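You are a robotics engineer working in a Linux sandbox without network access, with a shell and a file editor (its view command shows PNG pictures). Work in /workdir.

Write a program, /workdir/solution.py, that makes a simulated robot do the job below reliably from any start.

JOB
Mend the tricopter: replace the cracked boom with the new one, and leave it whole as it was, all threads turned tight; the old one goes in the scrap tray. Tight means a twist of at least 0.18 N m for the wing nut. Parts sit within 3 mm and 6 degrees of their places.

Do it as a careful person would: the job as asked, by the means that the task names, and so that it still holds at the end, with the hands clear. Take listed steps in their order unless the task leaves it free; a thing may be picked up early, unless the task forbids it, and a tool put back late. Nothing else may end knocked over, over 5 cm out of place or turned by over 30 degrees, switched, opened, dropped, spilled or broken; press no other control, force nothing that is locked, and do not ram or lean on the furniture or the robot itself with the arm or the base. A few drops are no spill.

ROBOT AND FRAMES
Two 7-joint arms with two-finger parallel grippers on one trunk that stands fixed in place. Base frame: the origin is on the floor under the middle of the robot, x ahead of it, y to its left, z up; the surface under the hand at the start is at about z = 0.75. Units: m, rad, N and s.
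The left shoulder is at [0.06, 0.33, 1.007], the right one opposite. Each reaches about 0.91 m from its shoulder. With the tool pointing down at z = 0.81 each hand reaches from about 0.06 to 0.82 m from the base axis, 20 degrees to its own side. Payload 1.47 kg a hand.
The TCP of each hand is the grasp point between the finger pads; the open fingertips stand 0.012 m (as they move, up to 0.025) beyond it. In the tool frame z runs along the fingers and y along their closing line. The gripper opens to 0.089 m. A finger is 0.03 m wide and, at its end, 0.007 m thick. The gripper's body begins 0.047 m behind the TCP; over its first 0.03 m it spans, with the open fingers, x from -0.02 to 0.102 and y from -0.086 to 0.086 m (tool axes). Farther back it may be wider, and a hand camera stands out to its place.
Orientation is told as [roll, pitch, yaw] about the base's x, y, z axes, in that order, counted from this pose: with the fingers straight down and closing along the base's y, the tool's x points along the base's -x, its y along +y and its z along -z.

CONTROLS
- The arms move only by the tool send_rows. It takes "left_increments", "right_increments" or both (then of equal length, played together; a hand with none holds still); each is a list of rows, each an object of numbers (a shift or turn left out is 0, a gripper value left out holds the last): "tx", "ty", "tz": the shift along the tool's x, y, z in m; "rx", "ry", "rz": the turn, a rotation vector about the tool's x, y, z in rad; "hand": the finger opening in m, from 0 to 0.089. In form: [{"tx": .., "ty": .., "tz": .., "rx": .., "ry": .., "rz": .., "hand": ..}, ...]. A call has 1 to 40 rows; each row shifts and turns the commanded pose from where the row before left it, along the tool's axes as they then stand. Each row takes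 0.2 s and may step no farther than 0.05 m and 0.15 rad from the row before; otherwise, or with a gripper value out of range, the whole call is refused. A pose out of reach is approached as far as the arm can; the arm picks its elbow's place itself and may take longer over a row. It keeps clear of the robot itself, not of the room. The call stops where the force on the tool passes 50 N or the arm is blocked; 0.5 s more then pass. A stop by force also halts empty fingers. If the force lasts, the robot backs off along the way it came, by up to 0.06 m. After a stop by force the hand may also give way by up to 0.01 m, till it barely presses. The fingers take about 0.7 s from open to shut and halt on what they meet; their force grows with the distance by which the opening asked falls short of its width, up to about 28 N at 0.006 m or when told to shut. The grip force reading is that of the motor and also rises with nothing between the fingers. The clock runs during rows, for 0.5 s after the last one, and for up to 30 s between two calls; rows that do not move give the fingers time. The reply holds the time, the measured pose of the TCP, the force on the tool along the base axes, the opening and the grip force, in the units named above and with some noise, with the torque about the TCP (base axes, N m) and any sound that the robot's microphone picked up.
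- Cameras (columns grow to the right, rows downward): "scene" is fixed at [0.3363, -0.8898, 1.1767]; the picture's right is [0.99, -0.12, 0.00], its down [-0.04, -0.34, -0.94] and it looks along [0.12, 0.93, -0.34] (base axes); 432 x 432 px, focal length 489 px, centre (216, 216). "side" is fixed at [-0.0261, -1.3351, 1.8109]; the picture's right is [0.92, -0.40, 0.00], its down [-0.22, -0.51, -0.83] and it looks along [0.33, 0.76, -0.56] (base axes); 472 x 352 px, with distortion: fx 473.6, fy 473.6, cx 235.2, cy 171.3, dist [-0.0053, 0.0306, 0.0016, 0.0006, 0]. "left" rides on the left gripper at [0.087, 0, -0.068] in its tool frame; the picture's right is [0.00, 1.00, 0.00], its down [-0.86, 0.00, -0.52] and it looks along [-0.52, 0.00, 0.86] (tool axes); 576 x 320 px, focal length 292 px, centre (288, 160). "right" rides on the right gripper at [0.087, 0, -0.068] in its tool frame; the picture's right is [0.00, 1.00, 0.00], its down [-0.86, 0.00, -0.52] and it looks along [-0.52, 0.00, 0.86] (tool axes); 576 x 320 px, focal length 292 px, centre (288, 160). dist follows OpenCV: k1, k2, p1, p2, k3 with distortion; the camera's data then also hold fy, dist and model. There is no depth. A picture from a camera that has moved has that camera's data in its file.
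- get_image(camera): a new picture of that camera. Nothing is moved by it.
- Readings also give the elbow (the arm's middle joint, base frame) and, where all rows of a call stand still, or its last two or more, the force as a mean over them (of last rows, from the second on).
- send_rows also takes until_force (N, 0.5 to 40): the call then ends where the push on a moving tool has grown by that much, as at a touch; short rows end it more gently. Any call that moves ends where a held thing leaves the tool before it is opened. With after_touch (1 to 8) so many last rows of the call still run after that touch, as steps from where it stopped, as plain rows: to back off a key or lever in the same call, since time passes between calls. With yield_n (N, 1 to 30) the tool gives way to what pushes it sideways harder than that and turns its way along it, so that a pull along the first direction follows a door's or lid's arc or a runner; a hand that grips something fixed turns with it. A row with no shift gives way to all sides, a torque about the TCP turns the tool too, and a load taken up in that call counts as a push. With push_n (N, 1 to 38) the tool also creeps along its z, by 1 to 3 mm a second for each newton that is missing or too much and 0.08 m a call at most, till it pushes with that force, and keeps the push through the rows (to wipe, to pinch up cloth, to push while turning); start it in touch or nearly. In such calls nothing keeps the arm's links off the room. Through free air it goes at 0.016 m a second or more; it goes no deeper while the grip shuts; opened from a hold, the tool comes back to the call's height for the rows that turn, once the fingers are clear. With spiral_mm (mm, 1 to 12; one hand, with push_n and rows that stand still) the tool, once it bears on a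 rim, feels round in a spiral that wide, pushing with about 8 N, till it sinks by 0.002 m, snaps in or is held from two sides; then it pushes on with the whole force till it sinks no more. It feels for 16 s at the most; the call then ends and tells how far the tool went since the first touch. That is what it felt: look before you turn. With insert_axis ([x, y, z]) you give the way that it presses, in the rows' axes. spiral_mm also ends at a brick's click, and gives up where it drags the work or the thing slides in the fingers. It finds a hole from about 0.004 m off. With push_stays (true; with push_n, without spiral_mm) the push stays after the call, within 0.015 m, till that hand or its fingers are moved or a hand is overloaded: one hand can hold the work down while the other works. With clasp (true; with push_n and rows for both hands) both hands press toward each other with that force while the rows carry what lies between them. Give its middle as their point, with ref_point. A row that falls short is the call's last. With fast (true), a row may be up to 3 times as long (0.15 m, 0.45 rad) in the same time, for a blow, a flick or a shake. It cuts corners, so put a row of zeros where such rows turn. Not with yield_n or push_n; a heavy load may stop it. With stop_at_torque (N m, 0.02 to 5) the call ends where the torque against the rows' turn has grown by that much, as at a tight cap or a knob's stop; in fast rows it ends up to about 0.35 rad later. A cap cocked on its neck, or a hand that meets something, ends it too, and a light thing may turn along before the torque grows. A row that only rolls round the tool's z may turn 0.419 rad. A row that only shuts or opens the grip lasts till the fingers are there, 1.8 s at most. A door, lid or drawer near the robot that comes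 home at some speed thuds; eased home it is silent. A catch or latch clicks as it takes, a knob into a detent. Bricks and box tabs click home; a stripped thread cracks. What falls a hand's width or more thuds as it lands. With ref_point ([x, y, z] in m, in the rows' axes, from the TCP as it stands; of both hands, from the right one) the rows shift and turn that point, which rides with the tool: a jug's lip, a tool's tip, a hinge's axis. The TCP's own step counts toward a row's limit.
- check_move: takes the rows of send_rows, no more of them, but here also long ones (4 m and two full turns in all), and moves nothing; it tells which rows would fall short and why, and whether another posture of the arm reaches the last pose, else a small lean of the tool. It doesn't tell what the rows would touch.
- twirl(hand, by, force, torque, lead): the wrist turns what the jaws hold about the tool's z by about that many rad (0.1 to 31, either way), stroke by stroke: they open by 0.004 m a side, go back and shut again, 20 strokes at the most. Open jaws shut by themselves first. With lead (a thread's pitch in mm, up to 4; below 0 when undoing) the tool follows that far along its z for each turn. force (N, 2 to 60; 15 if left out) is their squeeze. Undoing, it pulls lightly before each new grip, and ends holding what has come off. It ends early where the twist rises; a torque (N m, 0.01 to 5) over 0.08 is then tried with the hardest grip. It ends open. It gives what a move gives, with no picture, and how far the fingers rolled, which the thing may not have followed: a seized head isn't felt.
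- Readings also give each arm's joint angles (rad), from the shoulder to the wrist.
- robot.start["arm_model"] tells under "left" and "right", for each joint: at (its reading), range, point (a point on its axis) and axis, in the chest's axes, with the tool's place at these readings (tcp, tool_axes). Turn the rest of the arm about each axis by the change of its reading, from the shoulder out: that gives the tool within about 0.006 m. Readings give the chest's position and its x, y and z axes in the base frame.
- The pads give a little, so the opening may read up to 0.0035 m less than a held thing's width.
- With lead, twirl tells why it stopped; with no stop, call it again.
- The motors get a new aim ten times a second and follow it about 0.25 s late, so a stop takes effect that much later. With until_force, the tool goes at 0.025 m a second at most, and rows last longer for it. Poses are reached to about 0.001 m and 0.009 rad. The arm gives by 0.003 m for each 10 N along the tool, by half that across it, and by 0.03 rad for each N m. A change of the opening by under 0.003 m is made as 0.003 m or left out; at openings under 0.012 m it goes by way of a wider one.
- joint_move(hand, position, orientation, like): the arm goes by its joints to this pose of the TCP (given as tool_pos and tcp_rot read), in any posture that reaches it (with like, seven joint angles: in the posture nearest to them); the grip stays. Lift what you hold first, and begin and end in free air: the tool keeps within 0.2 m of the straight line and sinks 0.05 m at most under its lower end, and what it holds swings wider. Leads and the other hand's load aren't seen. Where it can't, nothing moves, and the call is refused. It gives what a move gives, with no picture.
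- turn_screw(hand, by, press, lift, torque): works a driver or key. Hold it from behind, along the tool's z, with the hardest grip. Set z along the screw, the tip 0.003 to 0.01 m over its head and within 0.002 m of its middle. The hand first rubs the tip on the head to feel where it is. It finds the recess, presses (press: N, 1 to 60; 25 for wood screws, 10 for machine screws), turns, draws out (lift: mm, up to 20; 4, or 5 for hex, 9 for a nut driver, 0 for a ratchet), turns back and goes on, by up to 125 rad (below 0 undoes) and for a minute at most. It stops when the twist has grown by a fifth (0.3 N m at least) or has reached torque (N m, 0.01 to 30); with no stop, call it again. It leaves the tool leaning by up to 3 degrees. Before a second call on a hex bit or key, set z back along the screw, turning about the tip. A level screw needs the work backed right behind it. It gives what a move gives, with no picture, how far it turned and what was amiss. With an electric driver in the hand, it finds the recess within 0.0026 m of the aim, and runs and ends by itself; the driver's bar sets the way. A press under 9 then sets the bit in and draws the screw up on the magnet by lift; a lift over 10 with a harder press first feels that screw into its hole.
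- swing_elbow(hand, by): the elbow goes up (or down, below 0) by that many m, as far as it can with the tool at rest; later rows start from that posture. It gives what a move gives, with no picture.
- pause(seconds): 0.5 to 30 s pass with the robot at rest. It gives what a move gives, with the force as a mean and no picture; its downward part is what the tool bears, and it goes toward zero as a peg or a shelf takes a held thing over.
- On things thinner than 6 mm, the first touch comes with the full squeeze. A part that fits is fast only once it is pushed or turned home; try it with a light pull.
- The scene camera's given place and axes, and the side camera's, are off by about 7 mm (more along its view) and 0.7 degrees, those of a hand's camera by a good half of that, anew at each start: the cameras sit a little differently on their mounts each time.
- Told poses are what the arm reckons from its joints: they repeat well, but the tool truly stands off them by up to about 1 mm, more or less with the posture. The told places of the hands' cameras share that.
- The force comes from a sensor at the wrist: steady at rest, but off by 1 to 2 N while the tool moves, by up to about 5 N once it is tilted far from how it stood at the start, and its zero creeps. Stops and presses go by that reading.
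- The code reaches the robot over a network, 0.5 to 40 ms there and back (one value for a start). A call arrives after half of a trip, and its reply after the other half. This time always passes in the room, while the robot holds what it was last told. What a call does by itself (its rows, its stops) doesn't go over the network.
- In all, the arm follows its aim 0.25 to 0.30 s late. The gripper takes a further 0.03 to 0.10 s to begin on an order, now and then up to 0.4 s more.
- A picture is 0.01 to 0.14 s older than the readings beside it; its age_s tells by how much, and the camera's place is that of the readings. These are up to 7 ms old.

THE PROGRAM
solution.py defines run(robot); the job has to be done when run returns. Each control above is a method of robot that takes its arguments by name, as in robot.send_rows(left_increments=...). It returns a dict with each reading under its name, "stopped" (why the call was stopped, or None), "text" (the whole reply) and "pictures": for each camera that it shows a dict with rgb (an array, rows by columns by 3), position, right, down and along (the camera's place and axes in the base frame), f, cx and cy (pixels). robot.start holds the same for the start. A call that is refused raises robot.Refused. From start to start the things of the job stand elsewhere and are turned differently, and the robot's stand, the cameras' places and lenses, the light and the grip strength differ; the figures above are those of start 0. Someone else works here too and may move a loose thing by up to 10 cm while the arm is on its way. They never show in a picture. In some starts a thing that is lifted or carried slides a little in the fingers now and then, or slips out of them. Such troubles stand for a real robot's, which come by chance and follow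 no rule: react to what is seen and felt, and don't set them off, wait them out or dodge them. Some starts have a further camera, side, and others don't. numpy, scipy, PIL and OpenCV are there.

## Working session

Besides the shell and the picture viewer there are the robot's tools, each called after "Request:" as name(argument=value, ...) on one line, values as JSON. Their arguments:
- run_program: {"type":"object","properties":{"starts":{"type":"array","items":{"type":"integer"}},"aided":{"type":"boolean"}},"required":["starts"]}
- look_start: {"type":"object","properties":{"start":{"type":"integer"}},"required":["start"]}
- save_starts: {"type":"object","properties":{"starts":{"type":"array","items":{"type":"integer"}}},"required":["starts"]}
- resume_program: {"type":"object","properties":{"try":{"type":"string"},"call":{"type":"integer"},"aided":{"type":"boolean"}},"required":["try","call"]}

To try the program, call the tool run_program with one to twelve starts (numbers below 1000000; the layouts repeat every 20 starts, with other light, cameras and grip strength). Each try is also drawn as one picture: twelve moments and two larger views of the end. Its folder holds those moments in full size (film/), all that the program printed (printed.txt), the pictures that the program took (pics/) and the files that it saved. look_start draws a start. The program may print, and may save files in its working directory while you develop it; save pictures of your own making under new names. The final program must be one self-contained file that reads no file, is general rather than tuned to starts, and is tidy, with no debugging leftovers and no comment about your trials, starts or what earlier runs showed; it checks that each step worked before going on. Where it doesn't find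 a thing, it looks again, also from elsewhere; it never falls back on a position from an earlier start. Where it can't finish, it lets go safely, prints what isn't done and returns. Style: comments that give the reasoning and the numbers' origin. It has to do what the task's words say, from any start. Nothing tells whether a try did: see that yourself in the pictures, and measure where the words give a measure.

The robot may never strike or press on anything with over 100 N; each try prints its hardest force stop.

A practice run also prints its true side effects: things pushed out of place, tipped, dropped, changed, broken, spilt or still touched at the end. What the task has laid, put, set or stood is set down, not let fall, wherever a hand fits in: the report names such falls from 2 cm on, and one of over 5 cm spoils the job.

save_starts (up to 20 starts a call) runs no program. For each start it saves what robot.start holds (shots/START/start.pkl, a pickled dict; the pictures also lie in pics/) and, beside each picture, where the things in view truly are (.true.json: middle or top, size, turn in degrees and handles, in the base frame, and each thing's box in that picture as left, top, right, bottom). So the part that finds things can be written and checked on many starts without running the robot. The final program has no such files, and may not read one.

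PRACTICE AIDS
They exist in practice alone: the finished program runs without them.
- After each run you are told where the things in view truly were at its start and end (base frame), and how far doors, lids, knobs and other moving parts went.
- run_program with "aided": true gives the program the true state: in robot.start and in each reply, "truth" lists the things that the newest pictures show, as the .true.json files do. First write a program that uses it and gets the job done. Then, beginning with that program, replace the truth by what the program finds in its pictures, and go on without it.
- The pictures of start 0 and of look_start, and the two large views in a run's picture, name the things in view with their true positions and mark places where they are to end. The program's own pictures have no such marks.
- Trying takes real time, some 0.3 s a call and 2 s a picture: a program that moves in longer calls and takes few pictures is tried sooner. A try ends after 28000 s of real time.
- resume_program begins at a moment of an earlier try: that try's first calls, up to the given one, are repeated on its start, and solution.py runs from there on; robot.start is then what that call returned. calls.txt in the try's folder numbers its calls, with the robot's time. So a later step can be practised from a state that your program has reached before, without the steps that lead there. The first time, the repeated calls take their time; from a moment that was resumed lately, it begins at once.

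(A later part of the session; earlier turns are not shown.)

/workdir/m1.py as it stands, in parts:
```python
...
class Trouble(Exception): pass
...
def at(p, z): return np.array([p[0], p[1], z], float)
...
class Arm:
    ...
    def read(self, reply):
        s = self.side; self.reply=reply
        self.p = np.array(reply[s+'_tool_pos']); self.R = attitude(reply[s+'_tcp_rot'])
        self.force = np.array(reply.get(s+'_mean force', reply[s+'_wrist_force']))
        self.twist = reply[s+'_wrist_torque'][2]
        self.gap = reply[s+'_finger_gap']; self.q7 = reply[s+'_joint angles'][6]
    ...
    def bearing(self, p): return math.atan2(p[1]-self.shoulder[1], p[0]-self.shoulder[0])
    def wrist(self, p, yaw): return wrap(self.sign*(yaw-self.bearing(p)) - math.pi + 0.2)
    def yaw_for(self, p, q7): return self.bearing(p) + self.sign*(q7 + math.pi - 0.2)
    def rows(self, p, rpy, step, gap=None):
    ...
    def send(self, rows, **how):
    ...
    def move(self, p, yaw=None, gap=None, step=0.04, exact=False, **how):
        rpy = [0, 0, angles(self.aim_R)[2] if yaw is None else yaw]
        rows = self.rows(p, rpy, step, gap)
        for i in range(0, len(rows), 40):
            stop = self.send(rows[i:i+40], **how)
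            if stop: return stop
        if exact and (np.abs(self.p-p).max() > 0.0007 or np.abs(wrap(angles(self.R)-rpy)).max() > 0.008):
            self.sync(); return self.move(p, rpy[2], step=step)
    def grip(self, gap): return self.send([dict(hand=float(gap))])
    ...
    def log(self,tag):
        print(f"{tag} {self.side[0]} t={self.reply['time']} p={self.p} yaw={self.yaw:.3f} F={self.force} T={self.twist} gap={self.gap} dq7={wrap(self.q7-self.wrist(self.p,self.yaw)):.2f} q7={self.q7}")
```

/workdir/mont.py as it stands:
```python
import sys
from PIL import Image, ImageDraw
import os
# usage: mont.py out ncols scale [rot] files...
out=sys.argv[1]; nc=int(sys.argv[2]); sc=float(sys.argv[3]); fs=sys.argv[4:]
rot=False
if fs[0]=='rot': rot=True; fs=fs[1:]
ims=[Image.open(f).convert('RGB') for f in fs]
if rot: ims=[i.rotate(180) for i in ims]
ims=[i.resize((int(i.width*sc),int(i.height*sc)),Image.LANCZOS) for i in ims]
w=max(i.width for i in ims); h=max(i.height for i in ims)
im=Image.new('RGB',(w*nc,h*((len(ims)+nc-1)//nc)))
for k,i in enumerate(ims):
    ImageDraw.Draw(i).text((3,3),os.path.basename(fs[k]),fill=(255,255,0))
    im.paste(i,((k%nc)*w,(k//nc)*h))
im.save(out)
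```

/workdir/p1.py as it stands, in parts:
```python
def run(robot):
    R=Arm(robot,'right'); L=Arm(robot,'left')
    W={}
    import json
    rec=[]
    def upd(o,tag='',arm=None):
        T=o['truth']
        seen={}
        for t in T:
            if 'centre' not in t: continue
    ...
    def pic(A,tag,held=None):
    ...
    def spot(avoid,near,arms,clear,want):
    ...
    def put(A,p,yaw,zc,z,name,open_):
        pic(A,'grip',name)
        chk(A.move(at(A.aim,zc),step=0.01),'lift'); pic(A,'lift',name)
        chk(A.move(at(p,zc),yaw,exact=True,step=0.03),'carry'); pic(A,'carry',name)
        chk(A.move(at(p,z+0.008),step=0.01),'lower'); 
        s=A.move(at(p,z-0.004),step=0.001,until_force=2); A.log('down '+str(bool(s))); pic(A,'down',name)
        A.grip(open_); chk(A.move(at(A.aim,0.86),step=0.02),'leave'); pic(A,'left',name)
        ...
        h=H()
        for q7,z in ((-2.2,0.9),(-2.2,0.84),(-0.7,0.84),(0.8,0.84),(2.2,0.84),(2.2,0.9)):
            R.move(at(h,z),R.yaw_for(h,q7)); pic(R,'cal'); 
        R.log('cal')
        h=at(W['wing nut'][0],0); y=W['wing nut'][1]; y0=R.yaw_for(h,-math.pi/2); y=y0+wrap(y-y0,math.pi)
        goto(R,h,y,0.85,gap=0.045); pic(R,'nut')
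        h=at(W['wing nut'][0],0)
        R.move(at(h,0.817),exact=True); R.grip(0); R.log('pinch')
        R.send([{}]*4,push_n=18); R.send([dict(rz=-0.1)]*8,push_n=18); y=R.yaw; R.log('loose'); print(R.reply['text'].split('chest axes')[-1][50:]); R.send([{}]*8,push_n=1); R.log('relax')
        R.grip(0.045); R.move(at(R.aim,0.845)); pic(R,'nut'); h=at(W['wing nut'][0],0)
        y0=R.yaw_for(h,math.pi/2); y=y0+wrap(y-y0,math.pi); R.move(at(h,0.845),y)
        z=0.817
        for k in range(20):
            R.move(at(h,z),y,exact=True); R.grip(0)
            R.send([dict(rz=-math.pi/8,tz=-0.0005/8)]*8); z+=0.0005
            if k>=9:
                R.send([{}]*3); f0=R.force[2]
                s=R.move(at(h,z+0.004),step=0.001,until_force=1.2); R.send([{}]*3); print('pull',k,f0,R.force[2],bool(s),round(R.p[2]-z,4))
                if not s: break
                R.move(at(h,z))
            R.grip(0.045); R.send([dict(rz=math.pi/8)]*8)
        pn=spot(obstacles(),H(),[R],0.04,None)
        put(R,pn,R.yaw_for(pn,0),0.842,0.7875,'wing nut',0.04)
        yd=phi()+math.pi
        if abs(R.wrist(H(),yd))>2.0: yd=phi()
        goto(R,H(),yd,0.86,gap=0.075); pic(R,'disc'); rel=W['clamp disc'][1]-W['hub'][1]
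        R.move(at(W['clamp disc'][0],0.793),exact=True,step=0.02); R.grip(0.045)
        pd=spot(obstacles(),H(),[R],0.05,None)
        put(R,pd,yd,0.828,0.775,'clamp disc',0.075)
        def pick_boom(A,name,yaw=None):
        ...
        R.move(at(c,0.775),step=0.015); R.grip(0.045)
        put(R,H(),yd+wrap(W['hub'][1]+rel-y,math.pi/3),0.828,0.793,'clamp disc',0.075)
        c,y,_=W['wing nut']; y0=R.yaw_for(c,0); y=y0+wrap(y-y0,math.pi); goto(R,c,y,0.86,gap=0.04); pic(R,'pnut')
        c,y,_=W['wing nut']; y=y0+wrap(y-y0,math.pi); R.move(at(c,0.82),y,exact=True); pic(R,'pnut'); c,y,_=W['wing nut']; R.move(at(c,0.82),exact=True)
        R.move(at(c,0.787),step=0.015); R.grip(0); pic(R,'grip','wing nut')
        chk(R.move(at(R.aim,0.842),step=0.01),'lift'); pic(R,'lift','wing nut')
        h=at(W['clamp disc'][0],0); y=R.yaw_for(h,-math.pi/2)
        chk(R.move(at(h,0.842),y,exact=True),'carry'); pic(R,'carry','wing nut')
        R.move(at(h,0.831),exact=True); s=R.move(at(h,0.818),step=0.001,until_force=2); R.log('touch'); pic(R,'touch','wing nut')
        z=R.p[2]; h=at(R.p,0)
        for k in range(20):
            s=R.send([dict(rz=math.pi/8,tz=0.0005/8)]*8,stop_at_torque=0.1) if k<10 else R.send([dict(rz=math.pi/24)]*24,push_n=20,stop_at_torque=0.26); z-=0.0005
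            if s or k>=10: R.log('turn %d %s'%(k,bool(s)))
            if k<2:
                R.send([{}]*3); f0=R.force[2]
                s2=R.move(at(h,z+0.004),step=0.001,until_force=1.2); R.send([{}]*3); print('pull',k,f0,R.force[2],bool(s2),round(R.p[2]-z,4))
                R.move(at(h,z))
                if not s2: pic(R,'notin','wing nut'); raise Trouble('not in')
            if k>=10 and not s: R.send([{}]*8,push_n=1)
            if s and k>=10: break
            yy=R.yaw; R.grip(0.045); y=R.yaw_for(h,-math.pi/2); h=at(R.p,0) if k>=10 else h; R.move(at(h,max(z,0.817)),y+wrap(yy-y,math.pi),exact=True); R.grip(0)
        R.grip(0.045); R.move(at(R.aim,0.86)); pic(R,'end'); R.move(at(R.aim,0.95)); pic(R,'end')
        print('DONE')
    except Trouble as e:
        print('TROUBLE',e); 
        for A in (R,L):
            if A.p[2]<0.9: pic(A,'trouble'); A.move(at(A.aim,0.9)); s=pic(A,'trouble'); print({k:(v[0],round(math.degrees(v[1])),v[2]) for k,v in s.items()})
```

```bash
cd /workdir && head -40 runs/014_start1/printed.txt | cut -c1-200; ls runs/014_start1; head -3 runs/014_start1/calls.txt | cut -c1-200; ls runs/014_start1/pics | head -5
```

```text
survey r t=11.8 p=[ 0.4994 -0.3006  1.0305] yaw=-0.573 F=[-0.1  0.   0. ] T=0.0 gap=0.0887 dq7=-0.24 q7=-2.538
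survey r t=14.0 p=[ 0.5492 -0.0003  1.0295] yaw=-0.047 F=[ 0.2  0.3 -0.1] T=0.01 gap=0.0887 dq7=-0.04 q7=-2.344
cal r t=22.5 p=[ 0.6785 -0.203   0.9003] yaw=1.347 F=[ 0.2  0.1 -0.3] T=0.0 gap=0.0887 dq7=-0.35 q7=1.848
pinch r t=31.0 p=[ 0.6791 -0.2028  0.8171] yaw=-1.728 F=[-0.02  0.17  0.08] T=-0.01 gap=0.004 dq7=-0.14 q7=-1.147
loose r t=34.6 p=[ 0.6815 -0.2023  0.817 ] yaw=-0.930 F=[-5.9 -1.9 18. ] T=-0.03 gap=0.004 dq7=-0.06 q7=-1.868
06, 0.0001, 1.0]]
relax r t=36.8 p=[ 0.6792 -0.2025  0.8172] yaw=-0.929 F=[1.27 0.32 4.04] T=0.03 gap=0.004 dq7=-0.06 q7=-1.868
pull 9 -0.48 -0.46 True -0.0003
pull 10 -0.57 -3.03 True 0.0007
pull 11 -0.55 -0.38 False 0.0036
  grip wing nut in hand [ 1.7  0.1 28.6] 0 1 gap 0.004
  lift wing nut in hand [ 2.1  0.9 28.7] 1 1 gap 0.004
  carry wing nut in hand [ 1.7  0.4 28.8] 1 1 gap 0.004
down True r t=161.2 p=[ 0.5798 -0.1197  0.7893] yaw=-2.555 F=[ 0.5 -0.1 -0.1] T=0.01 gap=0.004 dq7=-0.12 q7=-0.124
  down wing nut in hand [ 1.4  0.1 28.3] 0 0 gap 0.004
  left wing nut in hand [ 2.7  1.  98.8] 0 0 gap 0.04
  grip clamp disc in hand [ 0.2  0.1 18.7] 30 0 gap 0.056
  lift clamp disc in hand [-0.5  0.6 18.4] 30 0 gap 0.056
  carry clamp disc in hand [-0.3 -0.1 18.3] 31 0 gap 0.056
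down True r t=177.0 p=[ 0.5305 -0.2295  0.7748] yaw=-2.126 F=[ 0.2 -0.4 -0.1] T=0.01 gap=0.056 dq7=-0.10 q7=-0.702
  down clamp disc in hand [-0.1  0.7 18.8] 31 1 gap 0.056
  left clamp disc in hand [ -1.4  -0.  104.2] 31 0 gap 0.0745
hover r t=181.8 p=[ 0.6424 -0.2622  0.861 ] yaw=-2.136 F=[ 0.2 -0.4 -0.1] T=0.0 gap=0.0395 dq7=-0.13 q7=-0.815
  grip cracked boom in hand [-7.4  0.5  5.2] 0 0 gap 0.012
  lift cracked boom in hand [-7.3  0.6  4.8] 0 0 gap 0.012
  carry cracked boom in hand [-8.1  0.2  4.6] 0 4 gap 0.012
down True r t=195.1 p=[ 0.4103 -0.2508  0.7821] yaw=2.798 F=[ 0.9 -0.2 -0.1] T=0.0 gap=0.0115 dq7=-0.20 q7=0.565
  down cracked boom in hand [-7.8 -0.2  4.1] 0 4 gap 0.0115
  left cracked boom in hand [-6.2  0.7 86.6] 0 0 gap 0.04
hover l t=206.7 p=[ 0.4109 -0.2511  0.8588] yaw=2.793 F=[ 0.1 -0.3 -0.1] T=0.0 gap=0.0405 dq7=-0.08 q7=0.799
  grip cracked boom in hand [-7.2  0.4  5.2] 0 0 gap 0.012
  lift cracked boom in hand [-7.8  0.2  5.6] 0 0 gap 0.012
  carry cracked boom in hand [-6.8 -0.2  4.7] 0 0 gap 0.012
down True l t=224.1 p=[0.6801 0.1504 0.7835] yaw=1.384 F=[ 0.3 -0.4 -0.2] T=0.0 gap=0.012 dq7=0.03 q7=-1.244
  down cracked boom in hand [-7.7  0.5  5.4] 0 0 gap 0.012
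  left cracked boom in hand [-6.9  0.8 82.1] 0 0 gap 0.0348
hover r t=238.4 p=[ 0.6925 -0.3845  0.8598] yaw=-2.812 F=[ 0.1  0.1 -0.4] T=0.01 gap=0.04 dq7=-0.29 q7=-0.504
  grip spare in hand [-7.7  0.3  5.3] 0 0 gap 0.012
  lift spare in hand [-7.2  0.3  4.8] 0 0 gap 0.012
  carry spare in hand [-8.   0.4  4.9] 0 1 gap 0.012
calls.txt
film
film.png
pics
printed.txt
rec.json
solution.py
1 2.4 s send_rows
2 2.4 s get_image
3 11.0 s send_rows
000_left.json
000_left.png
000_right.json
000_right.png
000_scene.json
```

```bash
cd /workdir && cat > data.py <<'EOF'
import json,glob,os,numpy as np,cv2,pickle
def load(f):
    d=json.load(open(f[:-4]+'.json')); d['rgb']=cv2.imread(f)[...,::-1].copy(); d['file']=f; return d
def run_pics(run):
    rec=json.load(open(f'runs/{run}/rec.json')); fs=[f for f in sorted(glob.glob(f'runs/{run}/pics/*_right.png')+glob.glob(f'runs/{run}/pics/*_left.png')) if '/000_' not in f]
    out=[]
    for r,f in zip(rec,fs):
        p=load(f); p.update(rec=r); out.append(p)
    return out
def tile(ims,n,f='v/m.png'):
    h=max(i.shape[0] for i in ims); w=max(i.shape[1] for i in ims)
    ims=[cv2.copyMakeBorder(i if i.ndim==3 else cv2.cvtColor(i,cv2.COLOR_GRAY2RGB),0,h-i.shape[0]+2,0,w-i.shape[1]+2,0) for i in ims]
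    while len(ims)%n: ims.append(np.zeros_like(ims[0]))
    cv2.imwrite(f,np.vstack([np.hstack(ims[i:i+n]) for i in range(0,len(ims),n)])[...,::-1])
EOF
python3 - <<'EOF'
from data import *
P=run_pics('014_start1')
print({k:v for k,v in P[3].items() if k not in('rgb','rec')})
print([(os.path.basename(p['file'])[:3],p['rec']['tag']) for p in P])
tile([p['rgb'] for p in P if p['rec']['tag'] in('cal','nut','pnut','slot')],3)
EOF
```

```text
{'position': [0.6046, -0.158, 0.9685], 'right': [0.5119, 0.8591, 0.0], 'down': [0.7342, -0.4374, 0.5192], 'along': [0.446, -0.2658, -0.8546], 'f': 291.7, 'cx': 288.0, 'cy': 160.0, 'age_s': 0.032, 'file': 'runs/014_start1/pics/011_right.png'}
[('002', 'survey'), ('006', 'survey'), ('008', 'survey'), ('011', 'cal'), ('013', 'cal'), ('015', 'cal'), ('018', 'cal'), ('020', 'cal'), ('022', 'cal'), ('026', 'nut'), ('035', 'nut'), ('129', 'grip'), ('131', 'lift'), ('134', 'carry'), ('138', 'down'), ('141', 'left'), ('143', 'disc'), ('147', 'grip'), ('150', 'lift'), ('153', 'carry'), ('156', 'down'), ('160', 'left'), ('163', 'boom'), ('165', 'boom'), ('170', 'grip'), ('172', 'lift'), ('175', 'carry'), ('178', 'down'), ('181', 'left'), ('187', 'boom'), ('189', 'boom'), ('194', 'grip'), ('196', 'lift'), ('200', 'carry'), ('203', 'down'), ('206', 'left'), ('212', 'slot'), ('215', 'boom'), ('218', 'boom'), ('224', 'grip'), ('226', 'lift'), ('229', 'carry'), ('231', 'carry'), ('232', 'grip'), ('234', 'lift'), ('236', 'carry'), ('240', 'down'), ('243', 'left'), ('245', 'slot'), ('248', 'disc'), ('251', 'disc'), ('255', 'grip'), ('257', 'lift'), ('260', 'carry'), ('263', 'down'), ('266', 'left'), ('268', 'pnut'), ('270', 'pnut'), ('274', 'grip'), ('276', 'lift'), ('279', 'carry'), ('282', 'touch'), ('288', 'notin'), ('289', 'trouble'), ('291', 'trouble')]
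```

View /workdir/v/m.png

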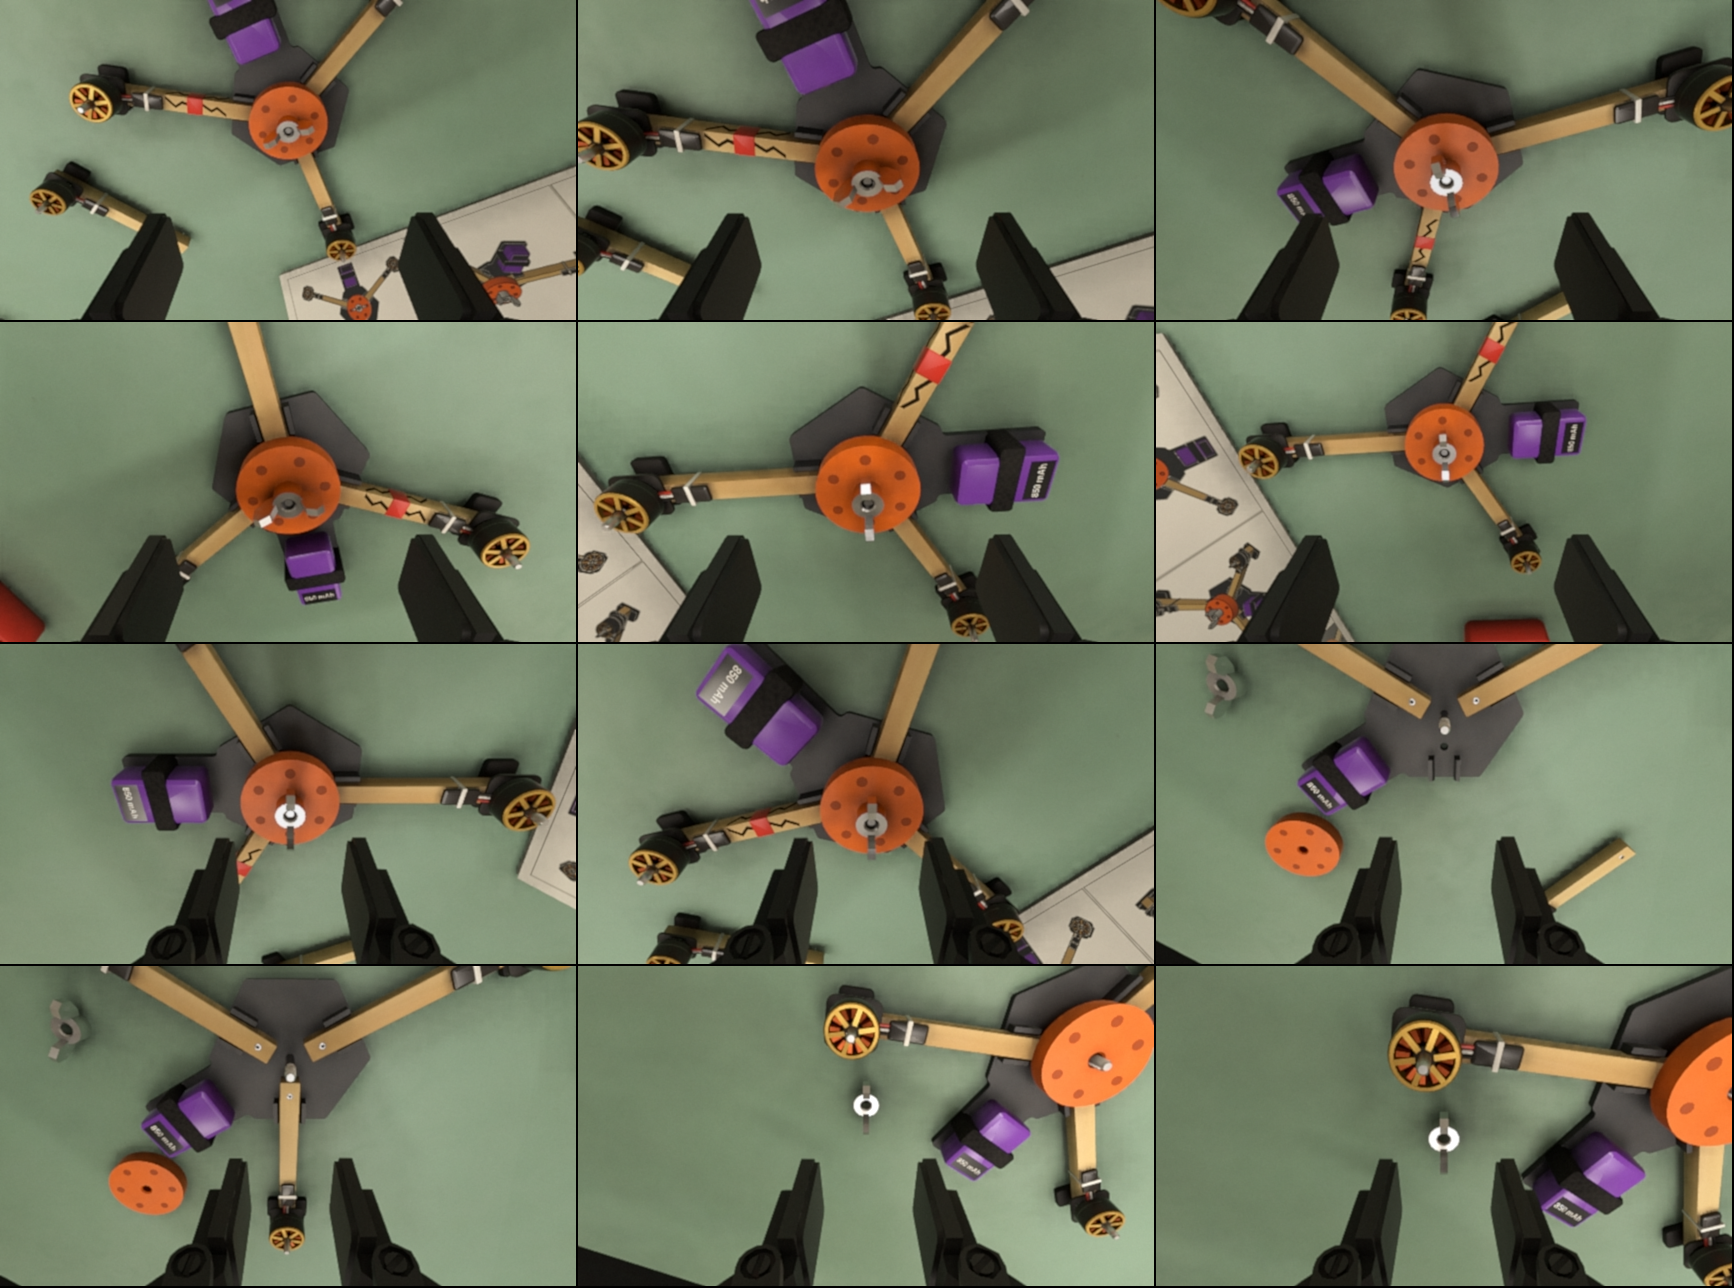

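```bash
cd /workdir && python3 - <<'EOF'
s=open('p1.py').read()
a=s.index("        z=0.817\n"); b=s.index("        pn=spot(")
s=s[:a]+'''        z=0.817
        R.move(at(h,z),y,exact=True); R.send([{}]*3); f0=R.force[2]; R.grip(0)
        def pull():
            R.send([dict(tz=-0.001)]*3+[{}]*4); f=R.force[2]-f0; print('pull',round(f,2),R.p[2]); return f<-1
        for k in range(20):
            turn=[dict(rz=-math.pi/8)]*8; again=[dict(hand=0.045)]+[dict(rz=math.pi/8,tz=-0.0005/8)]*8+[dict(hand=0.0)]
            if k>=10:
                R.send(turn)
                if not pull(): break
                R.send([dict(tz=0.003)]+again)
            else: R.send(turn+again)
            if abs(R.gap-0.004)>0.001: R.log('gap')
'''+s[b:]
a=s.index("        R.move(at(h,0.831),exact=True); s=R.move"); b=s.index("        R.grip(0.045); R.move(at(R.aim,0.86)); pic(R,'end')")
s=s[:a]+'''        R.move(at(h,0.829),exact=True); R.send([{}]*3); f0=R.force[2]; R.send([{}]*8,push_n=3); R.log('touch'); pic(R,'touch','wing nut')
        for k in range(20):
            s=R.send([dict(rz=math.pi/8)]*8,push_n=3) if k<10 else R.send([dict(rz=math.pi/24)]*24,push_n=20,stop_at_torque=0.26)
            R.log('turn %d %s'%(k,bool(s)))
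            if k<1:
                R.send([{}]*5,push_n=1)
                if not pull(): pic(R,'notin','wing nut'); raise Trouble('not in')
                R.send([dict(tz=0.003)])
            if k>=10 and not s: R.send([{}]*10,push_n=1)
            if s and k>=10: break
            R.send([dict(hand=0.045)]+[dict(rz=-math.pi/8,tz=-0.001/8)]*8+[dict(hand=0.0)])
            if abs(R.gap-0.004)>0.001: R.log('gap')
'''+s[b:]
s=s.replace("def run(robot):\n","import builtins\ndef print(*a):\n    with open('log.txt','a') as f: builtins.print(*a,file=f)\ndef run(robot):\n")
s=s.replace("step=0.001,until_force=2)","step=0.001,until_force=3)")
s=s.replace("; print(R.reply['text'].split('chest axes')[-1][50:]); R.send([{}]*8,push_n=1)","; R.send([{}]*12,push_n=1)")
s=s.replace("            if A.p[2]<0.9: pic(A,'trouble');","            if A.p[2]<0.9: pic(A,'trouble'); A.grip(0.06);")
s=s.replace("        print('DONE')","        print('DONE'); builtins.print('DONE')").replace("print('TROUBLE',e); ","print('TROUBLE',e); builtins.print('TROUBLE',e)")
open('p1.py','w').write(s)
m=open('m1.py').read().replace("- math.pi + 0.2)","- math.pi + 0.05)").replace("math.pi - 0.2)","math.pi - 0.05)")
open('m1.py','w').write(m)
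EOF
cat m1.py p1.py > solution.py
```

```text
(no output)
```

Request:
run_program(starts=[2,7,11,13], aided=true)

```text
start 2: the program ran to its end; ended at 161 s after 106 calls; force stops 0; side effects: none; picture: runs/015_start2/film.png
truly, at the start (base frame, m): tricopter hub middle [0.476, -0.065, 0.769], turned -107.0 degrees; boom middle [0.585, -0.264, 0.774], turned 135.0 degrees; boom middle [0.58, -0.097, 0.774], turned -17.0 degrees; boom middle [0.486, 0.004, 0.774], turned 103.0 degrees; clamp disc middle [0.504, -0.074, 0.774], turned -107.0 degrees; wing nut middle [0.504, -0.074, 0.791], turned -107.0 degrees; cracked boom middle [0.446, -0.128, 0.774], turned -137.0 degrees; tri scrap top [0.609, 0.187, 0.754], turned -100.0 degrees; scrap tray middle [0.609, 0.187, 0.765], turned -100.0 degrees
truly, at the end (base frame, m): tricopter hub middle [0.475, -0.066, 0.769], turned -102.0 degrees; boom middle [0.585, -0.264, 0.774], turned 135.0 degrees; boom middle [0.582, -0.089, 0.774], turned -13.0 degrees; boom middle [0.481, 0.004, 0.774], turned 106.0 degrees; clamp disc middle [0.4, 0.019, 0.756], turned -102.0 degrees; wing nut middle [0.57, -0.009, 0.761], turned -145.0 degrees; cracked boom middle [0.314, -0.267, 0.774], turned 149.0 degrees; tri scrap top [0.609, 0.187, 0.754], turned -100.0 degrees
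TROUBLE fell short

start 7: the program ran to its end; ended at 345 s after 231 calls; force stops 0; side effects: none; picture: runs/015_start7/film.png
truly, at the start (base frame, m): tricopter hub middle [0.644, 0.015, 0.769], turned -60.0 degrees; boom middle [0.638, -0.307, 0.774], turned -140.0 degrees; boom middle [0.738, 0.07, 0.774], turned 30.0 degrees; boom middle [0.6, 0.07, 0.774], turned 150.0 degrees; clamp disc middle [0.669, 0.03, 0.774], turned -60.0 degrees; wing nut middle [0.669, 0.03, 0.791], turned -60.0 degrees; cracked boom middle [0.67, -0.049, 0.774], turned -90.0 degrees; tri scrap top [0.738, 0.281, 0.754], turned -80.0 degrees; scrap tray middle [0.738, 0.281, 0.765], turned -80.0 degrees
truly, at the end (base frame, m): tricopter hub middle [0.648, 0.018, 0.769], turned -59.0 degrees; boom middle [0.676, -0.046, 0.774], turned -87.0 degrees; boom middle [0.74, 0.076, 0.774], turned 33.0 degrees; boom middle [0.602, 0.07, 0.774], turned 154.0 degrees; clamp disc middle [0.672, 0.033, 0.774], turned -53.0 degrees; wing nut middle [0.673, 0.033, 0.791], turned -87.0 degrees; cracked boom middle [0.737, 0.289, 0.778], turned 100.0 degrees; tri scrap top [0.738, 0.281, 0.754], turned -80.0 degrees; scrap tray middle [0.738, 0.281, 0.765], turned -80.0 degrees; leaflet middle [0.969, 0.008, 0.883], turned -90.0 degrees
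TROUBLE fell short

start 11: the program crashed; ended at 126 s after 64 calls; force stops 0; side effects: none; picture: runs/015_start11/film.png
truly, at the start (base frame, m): tricopter hub middle [0.684, -0.109, 0.769], turned -48.0 degrees; boom middle [0.521, -0.454, 0.774], turned -11.0 degrees; boom middle [0.765, -0.036, 0.774], turned 42.0 degrees; boom middle [0.63, -0.064, 0.774], turned 162.0 degrees; clamp disc middle [0.705, -0.089, 0.774], turned -48.0 degrees; wing nut middle [0.705, -0.089, 0.791], turned -48.0 degrees; cracked boom middle [0.722, -0.167, 0.774], turned -78.0 degrees; tri scrap top [0.666, 0.182, 0.754], turned -68.0 degrees; scrap tray middle [0.666, 0.182, 0.765], turned -68.0 degrees
truly, at the end (base frame, m): tricopter hub middle [0.684, -0.11, 0.769], turned -45.0 degrees; boom middle [0.521, -0.454, 0.774], turned -11.0 degrees; boom middle [0.763, -0.034, 0.774], turned 43.0 degrees; boom middle [0.629, -0.066, 0.774], turned 162.0 degrees; clamp disc middle [0.705, -0.09, 0.774], turned -46.0 degrees; wing nut middle [0.65, 0.001, 0.761], turned -148.0 degrees; cracked boom middle [0.723, -0.166, 0.774], turned -78.0 degrees; scrap tray middle [0.666, 0.182, 0.765], turned -68.0 degrees; leaflet middle [0.973, -0.055, 0.883], turned -91.0 degrees
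TROUBLE fell short
Traceback (most recent call last):
  File "solution.py", line 175, in run
    put(R,pn,R.yaw_for(pn,0),0.842,0.7875,'wing nut',0.04)
    ~~~^^^^^^^^^^^^^^^^^^^^^^^^^^^^^^^^^^^^^^^^^^^^^^^^^^^
  File "solution.py", line 145, in put
    A.grip(open_); chk(A.move(at(A.aim,0.86),step=0.02),'leave'); pic(A,'left',name)
                       ~~~~~~^^^^^^^^^^^^^^^^^^^^^^^^^^
  File "solution.py", line 67, in move
    stop = self.send(rows[i:i+40], **how)
  File "solution.py", line 61, in send
    raise Trouble('fell short')
<run_path>.Trouble: fell short

During handling of the above exception, another exception occurred:

Traceback (most recent call last):
  File "solution.py", line 238, in run
    if A.p[2]<0.9: pic(A,'trouble'); A.grip(0.06); A.move(at(A.aim,0.9)); s=pic(A,'trouble'); print({k:(v[0],round(math.degrees(v[1])),v[2]) for k,v in s.items()})
                                                   ~~~~~~^^^^^^^^^^^^^^^
  File "solution.py", line 67, in move
    stop = self.send(rows[i:i+40], **how)
  File "solution.py", line 61, in send
    raise Trouble('fell short')
<run_path>.Trouble: fell short

start 13: the program ran to its end; ended at 172 s after 119 calls; force stops 0; side effects: none; picture: runs/015_start13/film.png
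truly, at the start (base frame, m): tricopter hub middle [0.399, -0.08, 0.769], turned -110.0 degrees; boom middle [0.664, -0.027, 0.774], turned 157.0 degrees; boom middle [0.501, -0.118, 0.774], turned -20.0 degrees; boom middle [0.413, -0.012, 0.774], turned 100.0 degrees; clamp disc middle [0.427, -0.091, 0.774], turned -110.0 degrees; wing nut middle [0.427, -0.091, 0.791], turned -110.0 degrees; cracked boom middle [0.366, -0.141, 0.774], turned -140.0 degrees; tri scrap top [0.637, 0.197, 0.754], turned -66.0 degrees; scrap tray middle [0.637, 0.197, 0.765], turned -66.0 degrees
truly, at the end (base frame, m): tricopter hub middle [0.399, -0.082, 0.769], turned -105.0 degrees; boom middle [0.664, -0.027, 0.774], turned 157.0 degrees; boom middle [0.503, -0.111, 0.774], turned -16.0 degrees; boom middle [0.408, -0.013, 0.774], turned 103.0 degrees; clamp disc middle [0.499, -0.021, 0.756], turned -105.0 degrees; wing nut middle [0.469, -0.17, 0.761], turned -156.0 degrees; cracked boom middle [0.378, 0.117, 0.774], turned 169.0 degrees; tri scrap top [0.637, 0.197, 0.754], turned -66.0 degrees; scrap tray middle [0.637, 0.197, 0.765], turned -66.0 degrees; leaflet middle [0.878, 0.064, 0.883], turned -90.0 degrees
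TROUBLE dropped
```

```bash
cd /workdir && for n in 2 7 11 13; do echo == $n; grep -v -E "^(survey|cal|hover)" runs/015_start$n/log.txt | grep -v -E "^  (grip|left|down) " | cut -c1-165 | tail -n $([ $n = 7 ] && echo 44 || echo 14); done
```

```text
== 2
pull -2.83 0.8277
pull -0.34 0.8286
  lift wing nut in hand [ 0.6 -0.1 29.7] 0 0 gap 0.004
  carry wing nut in hand [ 1.8 -0.2 30.1] 0 0 gap 0.004
down True r t=113.1 p=[ 0.5692 -0.0097  0.7907] yaw=-2.533 F=[0.  0.4 0.6] T=0.0 gap=0.004 dq7=-0.58 q7=-0.574
  lift clamp disc in hand [-0.1  0.2 18.7] 31 0 gap 0.0561
  carry clamp disc in hand [ 0.4  0.  18.5] 31 0 gap 0.0561
down True r t=129.0 p=[0.3998 0.019  0.7744] yaw=-2.306 F=[0.2 0.1 0.2] T=0.0 gap=0.0561 dq7=-0.68 q7=-0.668
  lift cracked boom in hand [-7.  -0.   4.7] 0 0 gap 0.0115
  carry cracked boom in hand [-7.3  0.2  4. ] 0 0 gap 0.0115
down True r t=149.8 p=[ 0.3197 -0.2702  0.7781] yaw=2.602 F=[0.3 0.2 0.1] T=0.02 gap=0.012 dq7=-0.85 q7=-0.03
short [ 0.3209 -0.261   0.8658] [ 0.3204 -0.2709  0.86  ] [-0.005 -0.002  2.552] [0.     0.     2.6005] 0.562
TROUBLE fell short
{'hub': (array([ 0.475, -0.066,  0.769]), -102, 0), 'spare': (array([ 0.585, -0.264,  0.774]), 135, 0), 'clamp disc': (array([0.4  , 0.019, 0.756]), -102, 0), 'wing 
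== 7
  carry clamp disc in hand [-0.5  0.1 18.7] 31 0 gap 0.0559
down True r t=135.7 p=[ 0.5801 -0.09    0.7749] yaw=-1.452 F=[0.  0.3 0.5] T=0.0 gap=0.0559 dq7=-0.25 q7=-1.461
  lift cracked boom in hand [-7.3 -0.2  5.4] 0 0 gap 0.012
  carry cracked boom in hand [-8.7 -0.4  5.3] 0 0 gap 0.012
down True r t=153.0 p=[ 0.5    -0.1803  0.7789] yaw=2.800 F=[0.  0.5 0.3] T=-0.01 gap=0.012 dq7=-0.44 q7=0.284
  lift cracked boom in hand [-8.3  0.7  5.1] 0 0 gap 0.012
  carry cracked boom in hand [-8.1  0.5  5.2] 0 1 gap 0.012
down True l t=179.3 p=[0.7379 0.2817 0.7832] yaw=1.745 F=[-0.1 -0.2  0.3] T=0.0 gap=0.012 dq7=0.09 q7=-1.189
MOVED receiver card [ 0.652 -0.635  0.775] [ 0.652 -0.673  0.775] -180 -180.0 boom
MOVED receiver card [ 0.652 -0.673  0.775] [ 0.652 -0.711  0.775] -180 -180.0 boom
MOVED receiver card [ 0.652 -0.711  0.775] [ 0.652 -0.635  0.775] -180 -180.0 boom
MOVED receiver card [ 0.652 -0.635  0.775] [ 0.652 -0.673  0.775] -180 -180.0 boom
MOVED receiver card [ 0.652 -0.673  0.775] [ 0.652 -0.711  0.775] -180 -180.0 boom
  lift spare in hand [-7.9 -0.5  6.4] 0 0 gap 0.012
  carry spare in hand [-8.4 -0.2  6. ] 0 0 gap 0.012
  carry spare in hand [-7.5 -0.6  5.7] 0 0 gap 0.012
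  lift spare in hand [-7.6 -0.4  5.8] 0 0 gap 0.012
  carry spare in hand [-8.2 -0.1  5.8] 0 0 gap 0.012
down True r t=211.0 p=[ 0.679  -0.0393  0.7801] yaw=-1.452 F=[-0.2  0.5  0.7] T=0.0 gap=0.012 dq7=-0.16 q7=-1.356
  lift clamp disc in hand [ 0.4 -0.1 19.1] 31 0 gap 0.0559
  carry clamp disc in hand [ 0.6  0.  19.8] 31 0 gap 0.0559
down True r t=228.3 p=[0.6704 0.032  0.7934] yaw=-1.445 F=[0.  0.5 1.1] T=0.01 gap=0.0559 dq7=-0.12 q7=-1.229
  lift wing nut in hand [ 0.2 -0.9 26. ] 0 0 gap 0.0041
  carry wing nut in hand [ 1.  -0.4 25.9] 0 0 gap 0.0041
touch r t=248.3 p=[0.6697 0.0319 0.8231] yaw=-0.991 F=[0.09 1.01 1.66] T=-0.02 gap=0.0041 dq7=-0.08 q7=-1.642
  touch wing nut in hand [ 1.2 -0.1 26.1] 0 0 gap 0.0041
turn 0 False r t=250.7 p=[0.6704 0.0315 0.8222] yaw=2.152 F=[0.7 1.7 2.8] T=0.02 gap=0.0041 dq7=-0.20 q7=1.375
pull -2.44 0.8252
turn 1 False r t=261.0 p=[0.6706 0.032  0.8227] yaw=2.150 F=[0.2 0.9 3.3] T=0.02 gap=0.0041 dq7=-0.17 q7=1.403
turn 2 False r t=267.1 p=[0.6704 0.0316 0.8209] yaw=2.147 F=[2.2 1.  2.8] T=0.02 gap=0.0041 dq7=-0.15 q7=1.426
turn 3 False r t=273.5 p=[0.6703 0.0318 0.8209] yaw=2.148 F=[0.3 1.1 3.2] T=0.02 gap=0.0041 dq7=-0.13 q7=1.445
turn 4 False r t=279.7 p=[0.6704 0.0313 0.8203] yaw=2.144 F=[ 1.4 -0.1  3.4] T=0.02 gap=0.0041 dq7=-0.13 q7=1.456
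turn 5 False r t=285.9 p=[0.67   0.0313 0.8198] yaw=2.147 F=[2.2 0.2 2.5] T=0.02 gap=0.0041 dq7=-0.12 q7=1.461
turn 6 False r t=292.2 p=[0.6705 0.0318 0.8191] yaw=2.150 F=[0.8 1.8 3.1] T=0.03 gap=0.0041 dq7=-0.11 q7=1.463
turn 7 False r t=298.3 p=[0.67   0.0314 0.8187] yaw=2.150 F=[0.5 0.8 2.3] T=0.02 gap=0.0041 dq7=-0.11 q7=1.468
turn 8 False r t=304.4 p=[0.6702 0.032  0.8181] yaw=2.143 F=[-0.4  1.2  3.5] T=0.02 gap=0.0041 dq7=-0.11 q7=1.477
turn 9 False r t=310.4 p=[0.6703 0.0316 0.8172] yaw=2.145 F=[ 0.  -0.7  3.7] T=0.02 gap=0.0041 dq7=-0.10 q7=1.477
turn 10 False r t=319.5 p=[0.6734 0.0326 0.8163] yaw=2.152 F=[-5.6 -4.1 21.6] T=0.03 gap=0.0041 dq7=-0.11 q7=1.468
turn 11 False r t=331.2 p=[0.6727 0.0333 0.8157] yaw=2.152 F=[-3.3 -2.1 19. ] T=0.08 gap=0.0041 dq7=-0.11 q7=1.466
turn 12 True r t=339.4 p=[0.6734 0.0323 0.8155] yaw=-1.513 F=[-1.2  0.   1.3] T=-0.05 gap=0.0041 dq7=0.02 q7=-1.021
MOVED wing nut [0.669 0.033 0.797] [0.673 0.033 0.791] -57 -87.0 end
short [0.6729 0.0326 0.8902] [0.6734 0.0323 0.95  ] [ 0.002  0.    -1.506] [ 0.     0.    -1.513] -1.065
TROUBLE fell short
{'hub': (array([0.648, 0.018, 0.769]), -59, 0), 'spare': (array([ 0.676, -0.046,  0.774]), -87, 1), 'clamp disc': (array([0.672, 0.033, 0.774]), -53, 0), 'wing nut':
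== 11
pinch r t=25.9 p=[ 0.7054 -0.0892  0.8173] yaw=-0.840 F=[-0.26 -0.09  0.21] T=-0.03 gap=0.0041 dq7=0.37 q7=-1.524
loose r t=29.4 p=[ 0.7063 -0.0888  0.8171] yaw=-0.044 F=[-2.8 -2.9 18. ] T=-0.02 gap=0.0041 dq7=0.38 q7=-2.314
relax r t=32.3 p=[ 0.7053 -0.0892  0.8174] yaw=-0.040 F=[0.02 0.18 3.1 ] T=0.02 gap=0.0041 dq7=0.38 q7=-2.314
pull -2.63 0.8269
pull -0.31 0.829
  lift wing nut in hand [ 0.3  0.5 29.4] 0 0 gap 0.0041
  carry wing nut in hand [ 1.  -0.3 31.7] 0 0 gap 0.0041
down True r t=121.8 p=[0.6501 0.0004 0.7927] yaw=-2.582 F=[-0.2 -0.1  0.8] T=0.01 gap=0.0041 dq7=0.42 q7=0.422
short [ 0.65   -0.0003  0.8534] [0.6501 0.0004 0.86  ] [ 0.002  0.003 -2.581] [ 0.     0.    -2.582] 0.41
TROUBLE fell short
short [ 0.6499 -0.0019  0.8615] [ 0.65   -0.0003  0.9   ] [ 0.002  0.002 -2.581] [ 0.     0.    -2.581] 0.405
== 13
  carry wing nut in hand [-0.1 -0.2 30. ] 0 0 gap 0.004
down True r t=116.1 p=[ 0.4694 -0.17    0.7908] yaw=-2.718 F=[0.1 0.1 0.1] T=0.02 gap=0.004 dq7=-0.65 q7=-0.651
  lift clamp disc in hand [-1.3  0.6 20. ] 30 0 gap 0.0561
  carry clamp disc in hand [-2.1 -0.1 20. ] 30 0 gap 0.0561
down True r t=131.2 p=[ 0.5003 -0.0193  0.7763] yaw=-2.360 F=[0.1 0.2 0.6] T=0.02 gap=0.0561 dq7=-0.59 q7=-0.712
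  lift cracked boom in hand [-8.  -0.   5.6] 0 0 gap 0.0121
  carry cracked boom in hand [-8.6 -0.7  6. ] 0 0 gap 0.0121
down True r t=150.2 p=[0.3006 0.0998 0.7798] yaw=-3.086 F=[0.4 0.2 0.6] T=0.02 gap=0.0121 dq7=-0.70 q7=0.353
  lift cracked boom in hand [-8.8  0.4  4.8] 0 0 gap 0.0121
SOUND ['heard: thud']
STOP carry stopped in row 5 (left hand): the held thing left the tool; the commanded pose is now the 
TROUBLE dropped
MOVED cracked boom [0.291 0.098 0.835] [0.378 0.117 0.774] -177 169.0 trouble
{'hub': (array([ 0.399, -0.082,  0.769]), -105, 0), 'spare': (array([ 0.664, -0.027,  0.774]), 157, 0), 'clamp disc': (array([ 0.499, -0.021,  0.756]), -105, 0), 'wi
```

```bash
cd /workdir && python3 - <<'EOF'
import pickle,numpy as np
s=pickle.load(open('shots/0/start.pkl','rb'))
m=s['arm_model']; print(m.keys()); 
for side in ('right','left'):
    r=m[side]; print(r.keys())
    for j in r['joints']: print(j)
    print({k:v for k,v in r.items() if k!='joints'})
print([k for k in s.keys()])
EOF
grep -E "^(cal|pinch|loose|survey)" runs/015_start{2,11}/log.txt | cut -c1-160
```

```text
dict_keys(['left', 'right'])
dict_keys(['at', 'range', 'point', 'axis', 'slides', 'tcp', 'tool_axes'])
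runs/015_start2/log.txt:survey r t=3.4 p=[ 0.5    -0.3013  1.0304] yaw=-0.726 F=[ 0.4 -0.1  0.1] T=0.01 gap=0.0888 dq7=0.18 q7=-2.117
runs/015_start2/log.txt:survey r t=5.6 p=[ 0.5499 -0.0006  1.0297] yaw=-0.196 F=[ 0.1 -0.1  0. ] T=0.0 gap=0.0888 dq7=-0.30 q7=-2.602
runs/015_start2/log.txt:cal r t=13.7 p=[ 0.5036 -0.074   0.9001] yaw=1.515 F=[0.1 0.  0. ] T=-0.01 gap=0.0888 dq7=-0.73 q7=1.471
runs/015_start2/log.txt:pinch r t=20.8 p=[ 0.5041 -0.0745  0.8169] yaw=-1.862 F=[-0.32 -0.23  0.3 ] T=-0.01 gap=0.004 dq7=-0.58 q7=-1.285
runs/015_start2/log.txt:loose r t=24.3 p=[ 0.507  -0.0732  0.8165] yaw=-1.068 F=[-4.3 -3.4 18.8] T=-0.03 gap=0.004 dq7=-0.47 q7=-1.97
runs/015_start11/log.txt:survey r t=4.3 p=[ 0.4997 -0.3002  1.0305] yaw=-0.724 F=[-0.2 -0.2  0.4] T=0.0 gap=0.0888 dq7=0.48 q7=-1.82
runs/015_start11/log.txt:survey r t=7.2 p=[ 0.5505 -0.001   1.0307] yaw=-0.199 F=[-0.3 -0.2  0.2] T=0.01 gap=0.0888 dq7=0.35 q7=-1.948
runs/015_start11/log.txt:cal r t=16.1 p=[ 0.706  -0.0881  0.8999] yaw=1.351 F=[-0.1 -0.1 -0.1] T=0.0 gap=0.0888 dq7=0.29 q7=2.487
runs/015_start11/log.txt:pinch r t=25.9 p=[ 0.7054 -0.0892  0.8173] yaw=-0.840 F=[-0.26 -0.09  0.21] T=-0.03 gap=0.0041 dq7=0.37 q7=-1.524
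runs/015_start11/log.txt:loose r t=29.4 p=[ 0.7063 -0.0888  0.8171] yaw=-0.044 F=[-2.8 -2.9 18. ] T=-0.02 gap=0.0041 dq7=0.38 q7=-2.314Traceback (most recent call last):
  File "<stdin>", line 6, in <module>
KeyError: 'joints'
```

```bash
cd /workdir && python3 - <<'EOF'
import pickle,numpy as np
for n in (0,2,11):
    s=pickle.load(open(f'shots/{n}/start.pkl','rb'))
    r=s['arm_model']['right']
    if n==0:
        for k,v in r.items(): print(k,v)
        print(s['arm_model']['left']['range']); print(list(s.keys()))
for n in range(20):
    s=pickle.load(open(f'shots/{n}/start.pkl','rb'))
    print(n,s['right_joint angles'],s['right_elbow'],s['right_tool_pos'],s['left_elbow'],s.get('chest position'))
EOF
python3 mont.py v/m.png 4 0.9 $(ls runs/015_start2/film/* | sed -n '1p;5p;9p;12p') $(ls runs/015_start11/film/* | sed -n '1p;5p;9p;12p')
```

```text
at [1.43815, -0.42761, -0.85591, 2.0724, -0.32638, 1.37043, -2.44538]
range [[-3.05433, 3.05433], [-2.02458, 2.05949], [-3.05433, 3.05433], [-0.05236, 3.15905], [-3.05433, 3.05433], [-1.65806, 3.10669], [-3.05433, 3.05433]]
point [[0.06, -0.33, 0.0], [0.06, -0.33, 0.0], [0.0439, -0.4504, 0.2666], [0.0874, -0.4246, 0.2809], [0.372, -0.219, 0.2846], [0.372, -0.219, 0.2846], [0.4304, -0.1703, 0.1876]]
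axis [[0.0, 0.0, 1.0], [-0.9912, 0.1323, 0.0], [-0.0548, -0.411, 0.91], [-0.5588, 0.7679, 0.3131], [0.7519, 0.6284, -0.1992], [-0.6415, 0.7672, -0.0011], [0.0005, -0.001, -1.0]]
slides [False, False, False, False, False, False, False]
tcp [0.4304, -0.1705, 0.0378]
tool_axes [[-1.0, -0.0001, -0.0005], [-0.0001, 1.0, -0.001], [0.0005, -0.001, -1.0]]
[[-3.05433, 3.05433], [-2.02458, 2.05949], [-3.05433, 3.05433], [-0.05236, 3.15905], [-3.05433, 3.05433], [-1.65806, 3.10669], [-3.05433, 3.05433]]
['stopped', 'text', 'time', 'left_tool_pos', 'left_tcp_rot', 'left_wrist_force', 'left_wrist_torque', 'left_finger_gap', 'left_gripper_force', 'left_joint angles', 'left_elbow', 'right_tool_pos', 'right_tcp_rot', 'right_wrist_force', 'right_wrist_torque', 'right_finger_gap', 'right_gripper_force', 'right_joint angles', 'right_elbow', 'chest position', 'chest axes', 'pictures', 'arm_model']
0 [1.438, -0.428, -0.855, 2.072, -0.326, 1.37, -2.445] [0.0871, -0.4249, 1.288] [0.4303, -0.1707, 1.0448] [0.0881, 0.4021, 1.295] [0.0, 0.0001, 1.0072]
1 [-1.169, -0.623, 0.836, 2.114, 0.45, 1.487, 2.663] [0.0399, -0.184, 1.265] [0.4314, -0.3484, 1.0593] [0.054, 0.3361, 1.3052] [0.0001, 0.0001, 1.0071]
2 [1.358, -0.635, -0.764, 2.096, -0.424, 1.538, -2.426] [0.0648, -0.4781, 1.2649] [0.4035, -0.2256, 1.0776] [0.0479, 0.3921, 1.2981] [0.0002, -0.0, 1.007]
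3 [1.616, -0.73, -0.929, 1.979, -0.564, 1.641, -2.349] [0.1099, -0.5001, 1.2463] [0.4302, -0.236, 1.0889] [0.074, 0.3211, 1.3039] [-0.0001, 0.0001, 1.0072]
4 [1.162, -0.536, -0.935, 2.131, -0.433, 1.37, -2.749] [0.0502, -0.4601, 1.275] [0.4555, -0.3273, 1.0285] [0.048, 0.3608, 1.3029] [0.0, -0.0, 1.0069]
5 [1.375, -0.595, -0.827, 2.197, -0.433, 1.391, -2.416] [0.0718, -0.4699, 1.2689] [0.4118, -0.2117, 1.0312] [0.038, 0.365, 1.3019] [-0.0001, -0.0, 1.0071]
6 [-1.302, -0.394, 0.82, 2.199, 0.302, 1.236, 2.517] [0.076, -0.243, 1.2909] [0.4327, -0.4727, 1.0013] [0.1951, 0.2739, 1.2671] [-0.0002, 0.0001, 1.0069]
7 [0.799, -0.264, -0.134, 1.998, -0.035, 1.405, -2.466] [0.0469, -0.3539, 1.3031] [0.3817, -0.0895, 1.0766] [0.0749, 0.3449, 1.3039] [0.0, 0.0001, 1.0069]
8 [1.419, -0.545, -0.836, 2.117, -0.398, 1.421, -2.417] [0.08, -0.456, 1.2761] [0.4188, -0.1967, 1.0492] [0.078, 0.3192, 1.304] [-0.0001, -0.0, 1.007]
9 [0.525, -0.101, -0.012, 2.012, -0.002, 1.232, -2.627] [0.0799, -0.319, 1.304] [0.4493, -0.1109, 1.0158] [0.0869, 0.469, 1.2691] [-0.0001, -0.0, 1.0071]
10 [-1.14, -0.405, 0.93, 2.028, 0.33, 1.375, 2.826] [0.062, -0.234, 1.2889] [0.4749, -0.3422, 1.047] [0.0901, 0.3109, 1.3021] [-0.0, 0.0001, 1.0069]
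11 [1.836, -0.82, -1.216, 2.019, -0.757, 1.503, -2.314] [0.1598, -0.512, 1.2202] [0.4855, -0.2389, 1.0062] [0.0831, 0.315, 1.3031] [-0.0, -0.0001, 1.007]
12 [1.414, -0.506, -0.846, 2.138, -0.38, 1.37, -2.428] [0.081, -0.4461, 1.28] [0.4223, -0.1894, 1.0357] [0.141, 0.4599, 1.262] [0.0001, 0.0001, 1.0069]
13 [1.306, -0.745, -0.703, 2.1, -0.456, 1.646, -2.429] [0.0479, -0.5019, 1.2502] [0.3833, -0.2592, 1.098] [0.049, 0.3548, 1.3031] [-0.0002, -0.0001, 1.007]
14 [1.297, -0.761, -0.707, 2.135, -0.466, 1.625, -2.429] [0.0459, -0.506, 1.2469] [0.3822, -0.2613, 1.0883] [0.076, 0.331, 1.3042] [-0.0, -0.0001, 1.0069]
15 [1.375, -0.618, -0.813, 2.183, -0.44, 1.426, -2.41] [0.0699, -0.475, 1.2668] [0.4089, -0.2158, 1.0401] [0.038, 0.3501, 1.3031] [-0.0001, -0.0001, 1.007]
16 [1.431, -0.452, -0.853, 2.094, -0.344, 1.368, -2.438] [0.086, -0.4319, 1.286] [0.4279, -0.1766, 1.0418] [0.17, 0.5031, 1.2219] [0.0, -0.0001, 1.007]
17 [1.34, -0.658, -0.778, 2.176, -0.447, 1.478, -2.419] [0.062, -0.484, 1.262] [0.4019, -0.2298, 1.0528] [0.078, 0.3282, 1.304] [0.0001, 0.0001, 1.007]
18 [0.763, -0.244, -0.094, 1.958, -0.024, 1.429, -2.466] [0.0489, -0.347, 1.3041] [0.3825, -0.0832, 1.0846] [0.034, 0.4741, 1.2659] [-0.0001, -0.0001, 1.007]
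19 [-1.115, -0.689, 0.668, 2.199, 0.405, 1.518, 2.553] [0.0213, -0.1769, 1.2591] [0.3891, -0.3867, 1.0665] [0.11, 0.2968, 1.2991] [0.0002, -0.0001, 1.007]
```

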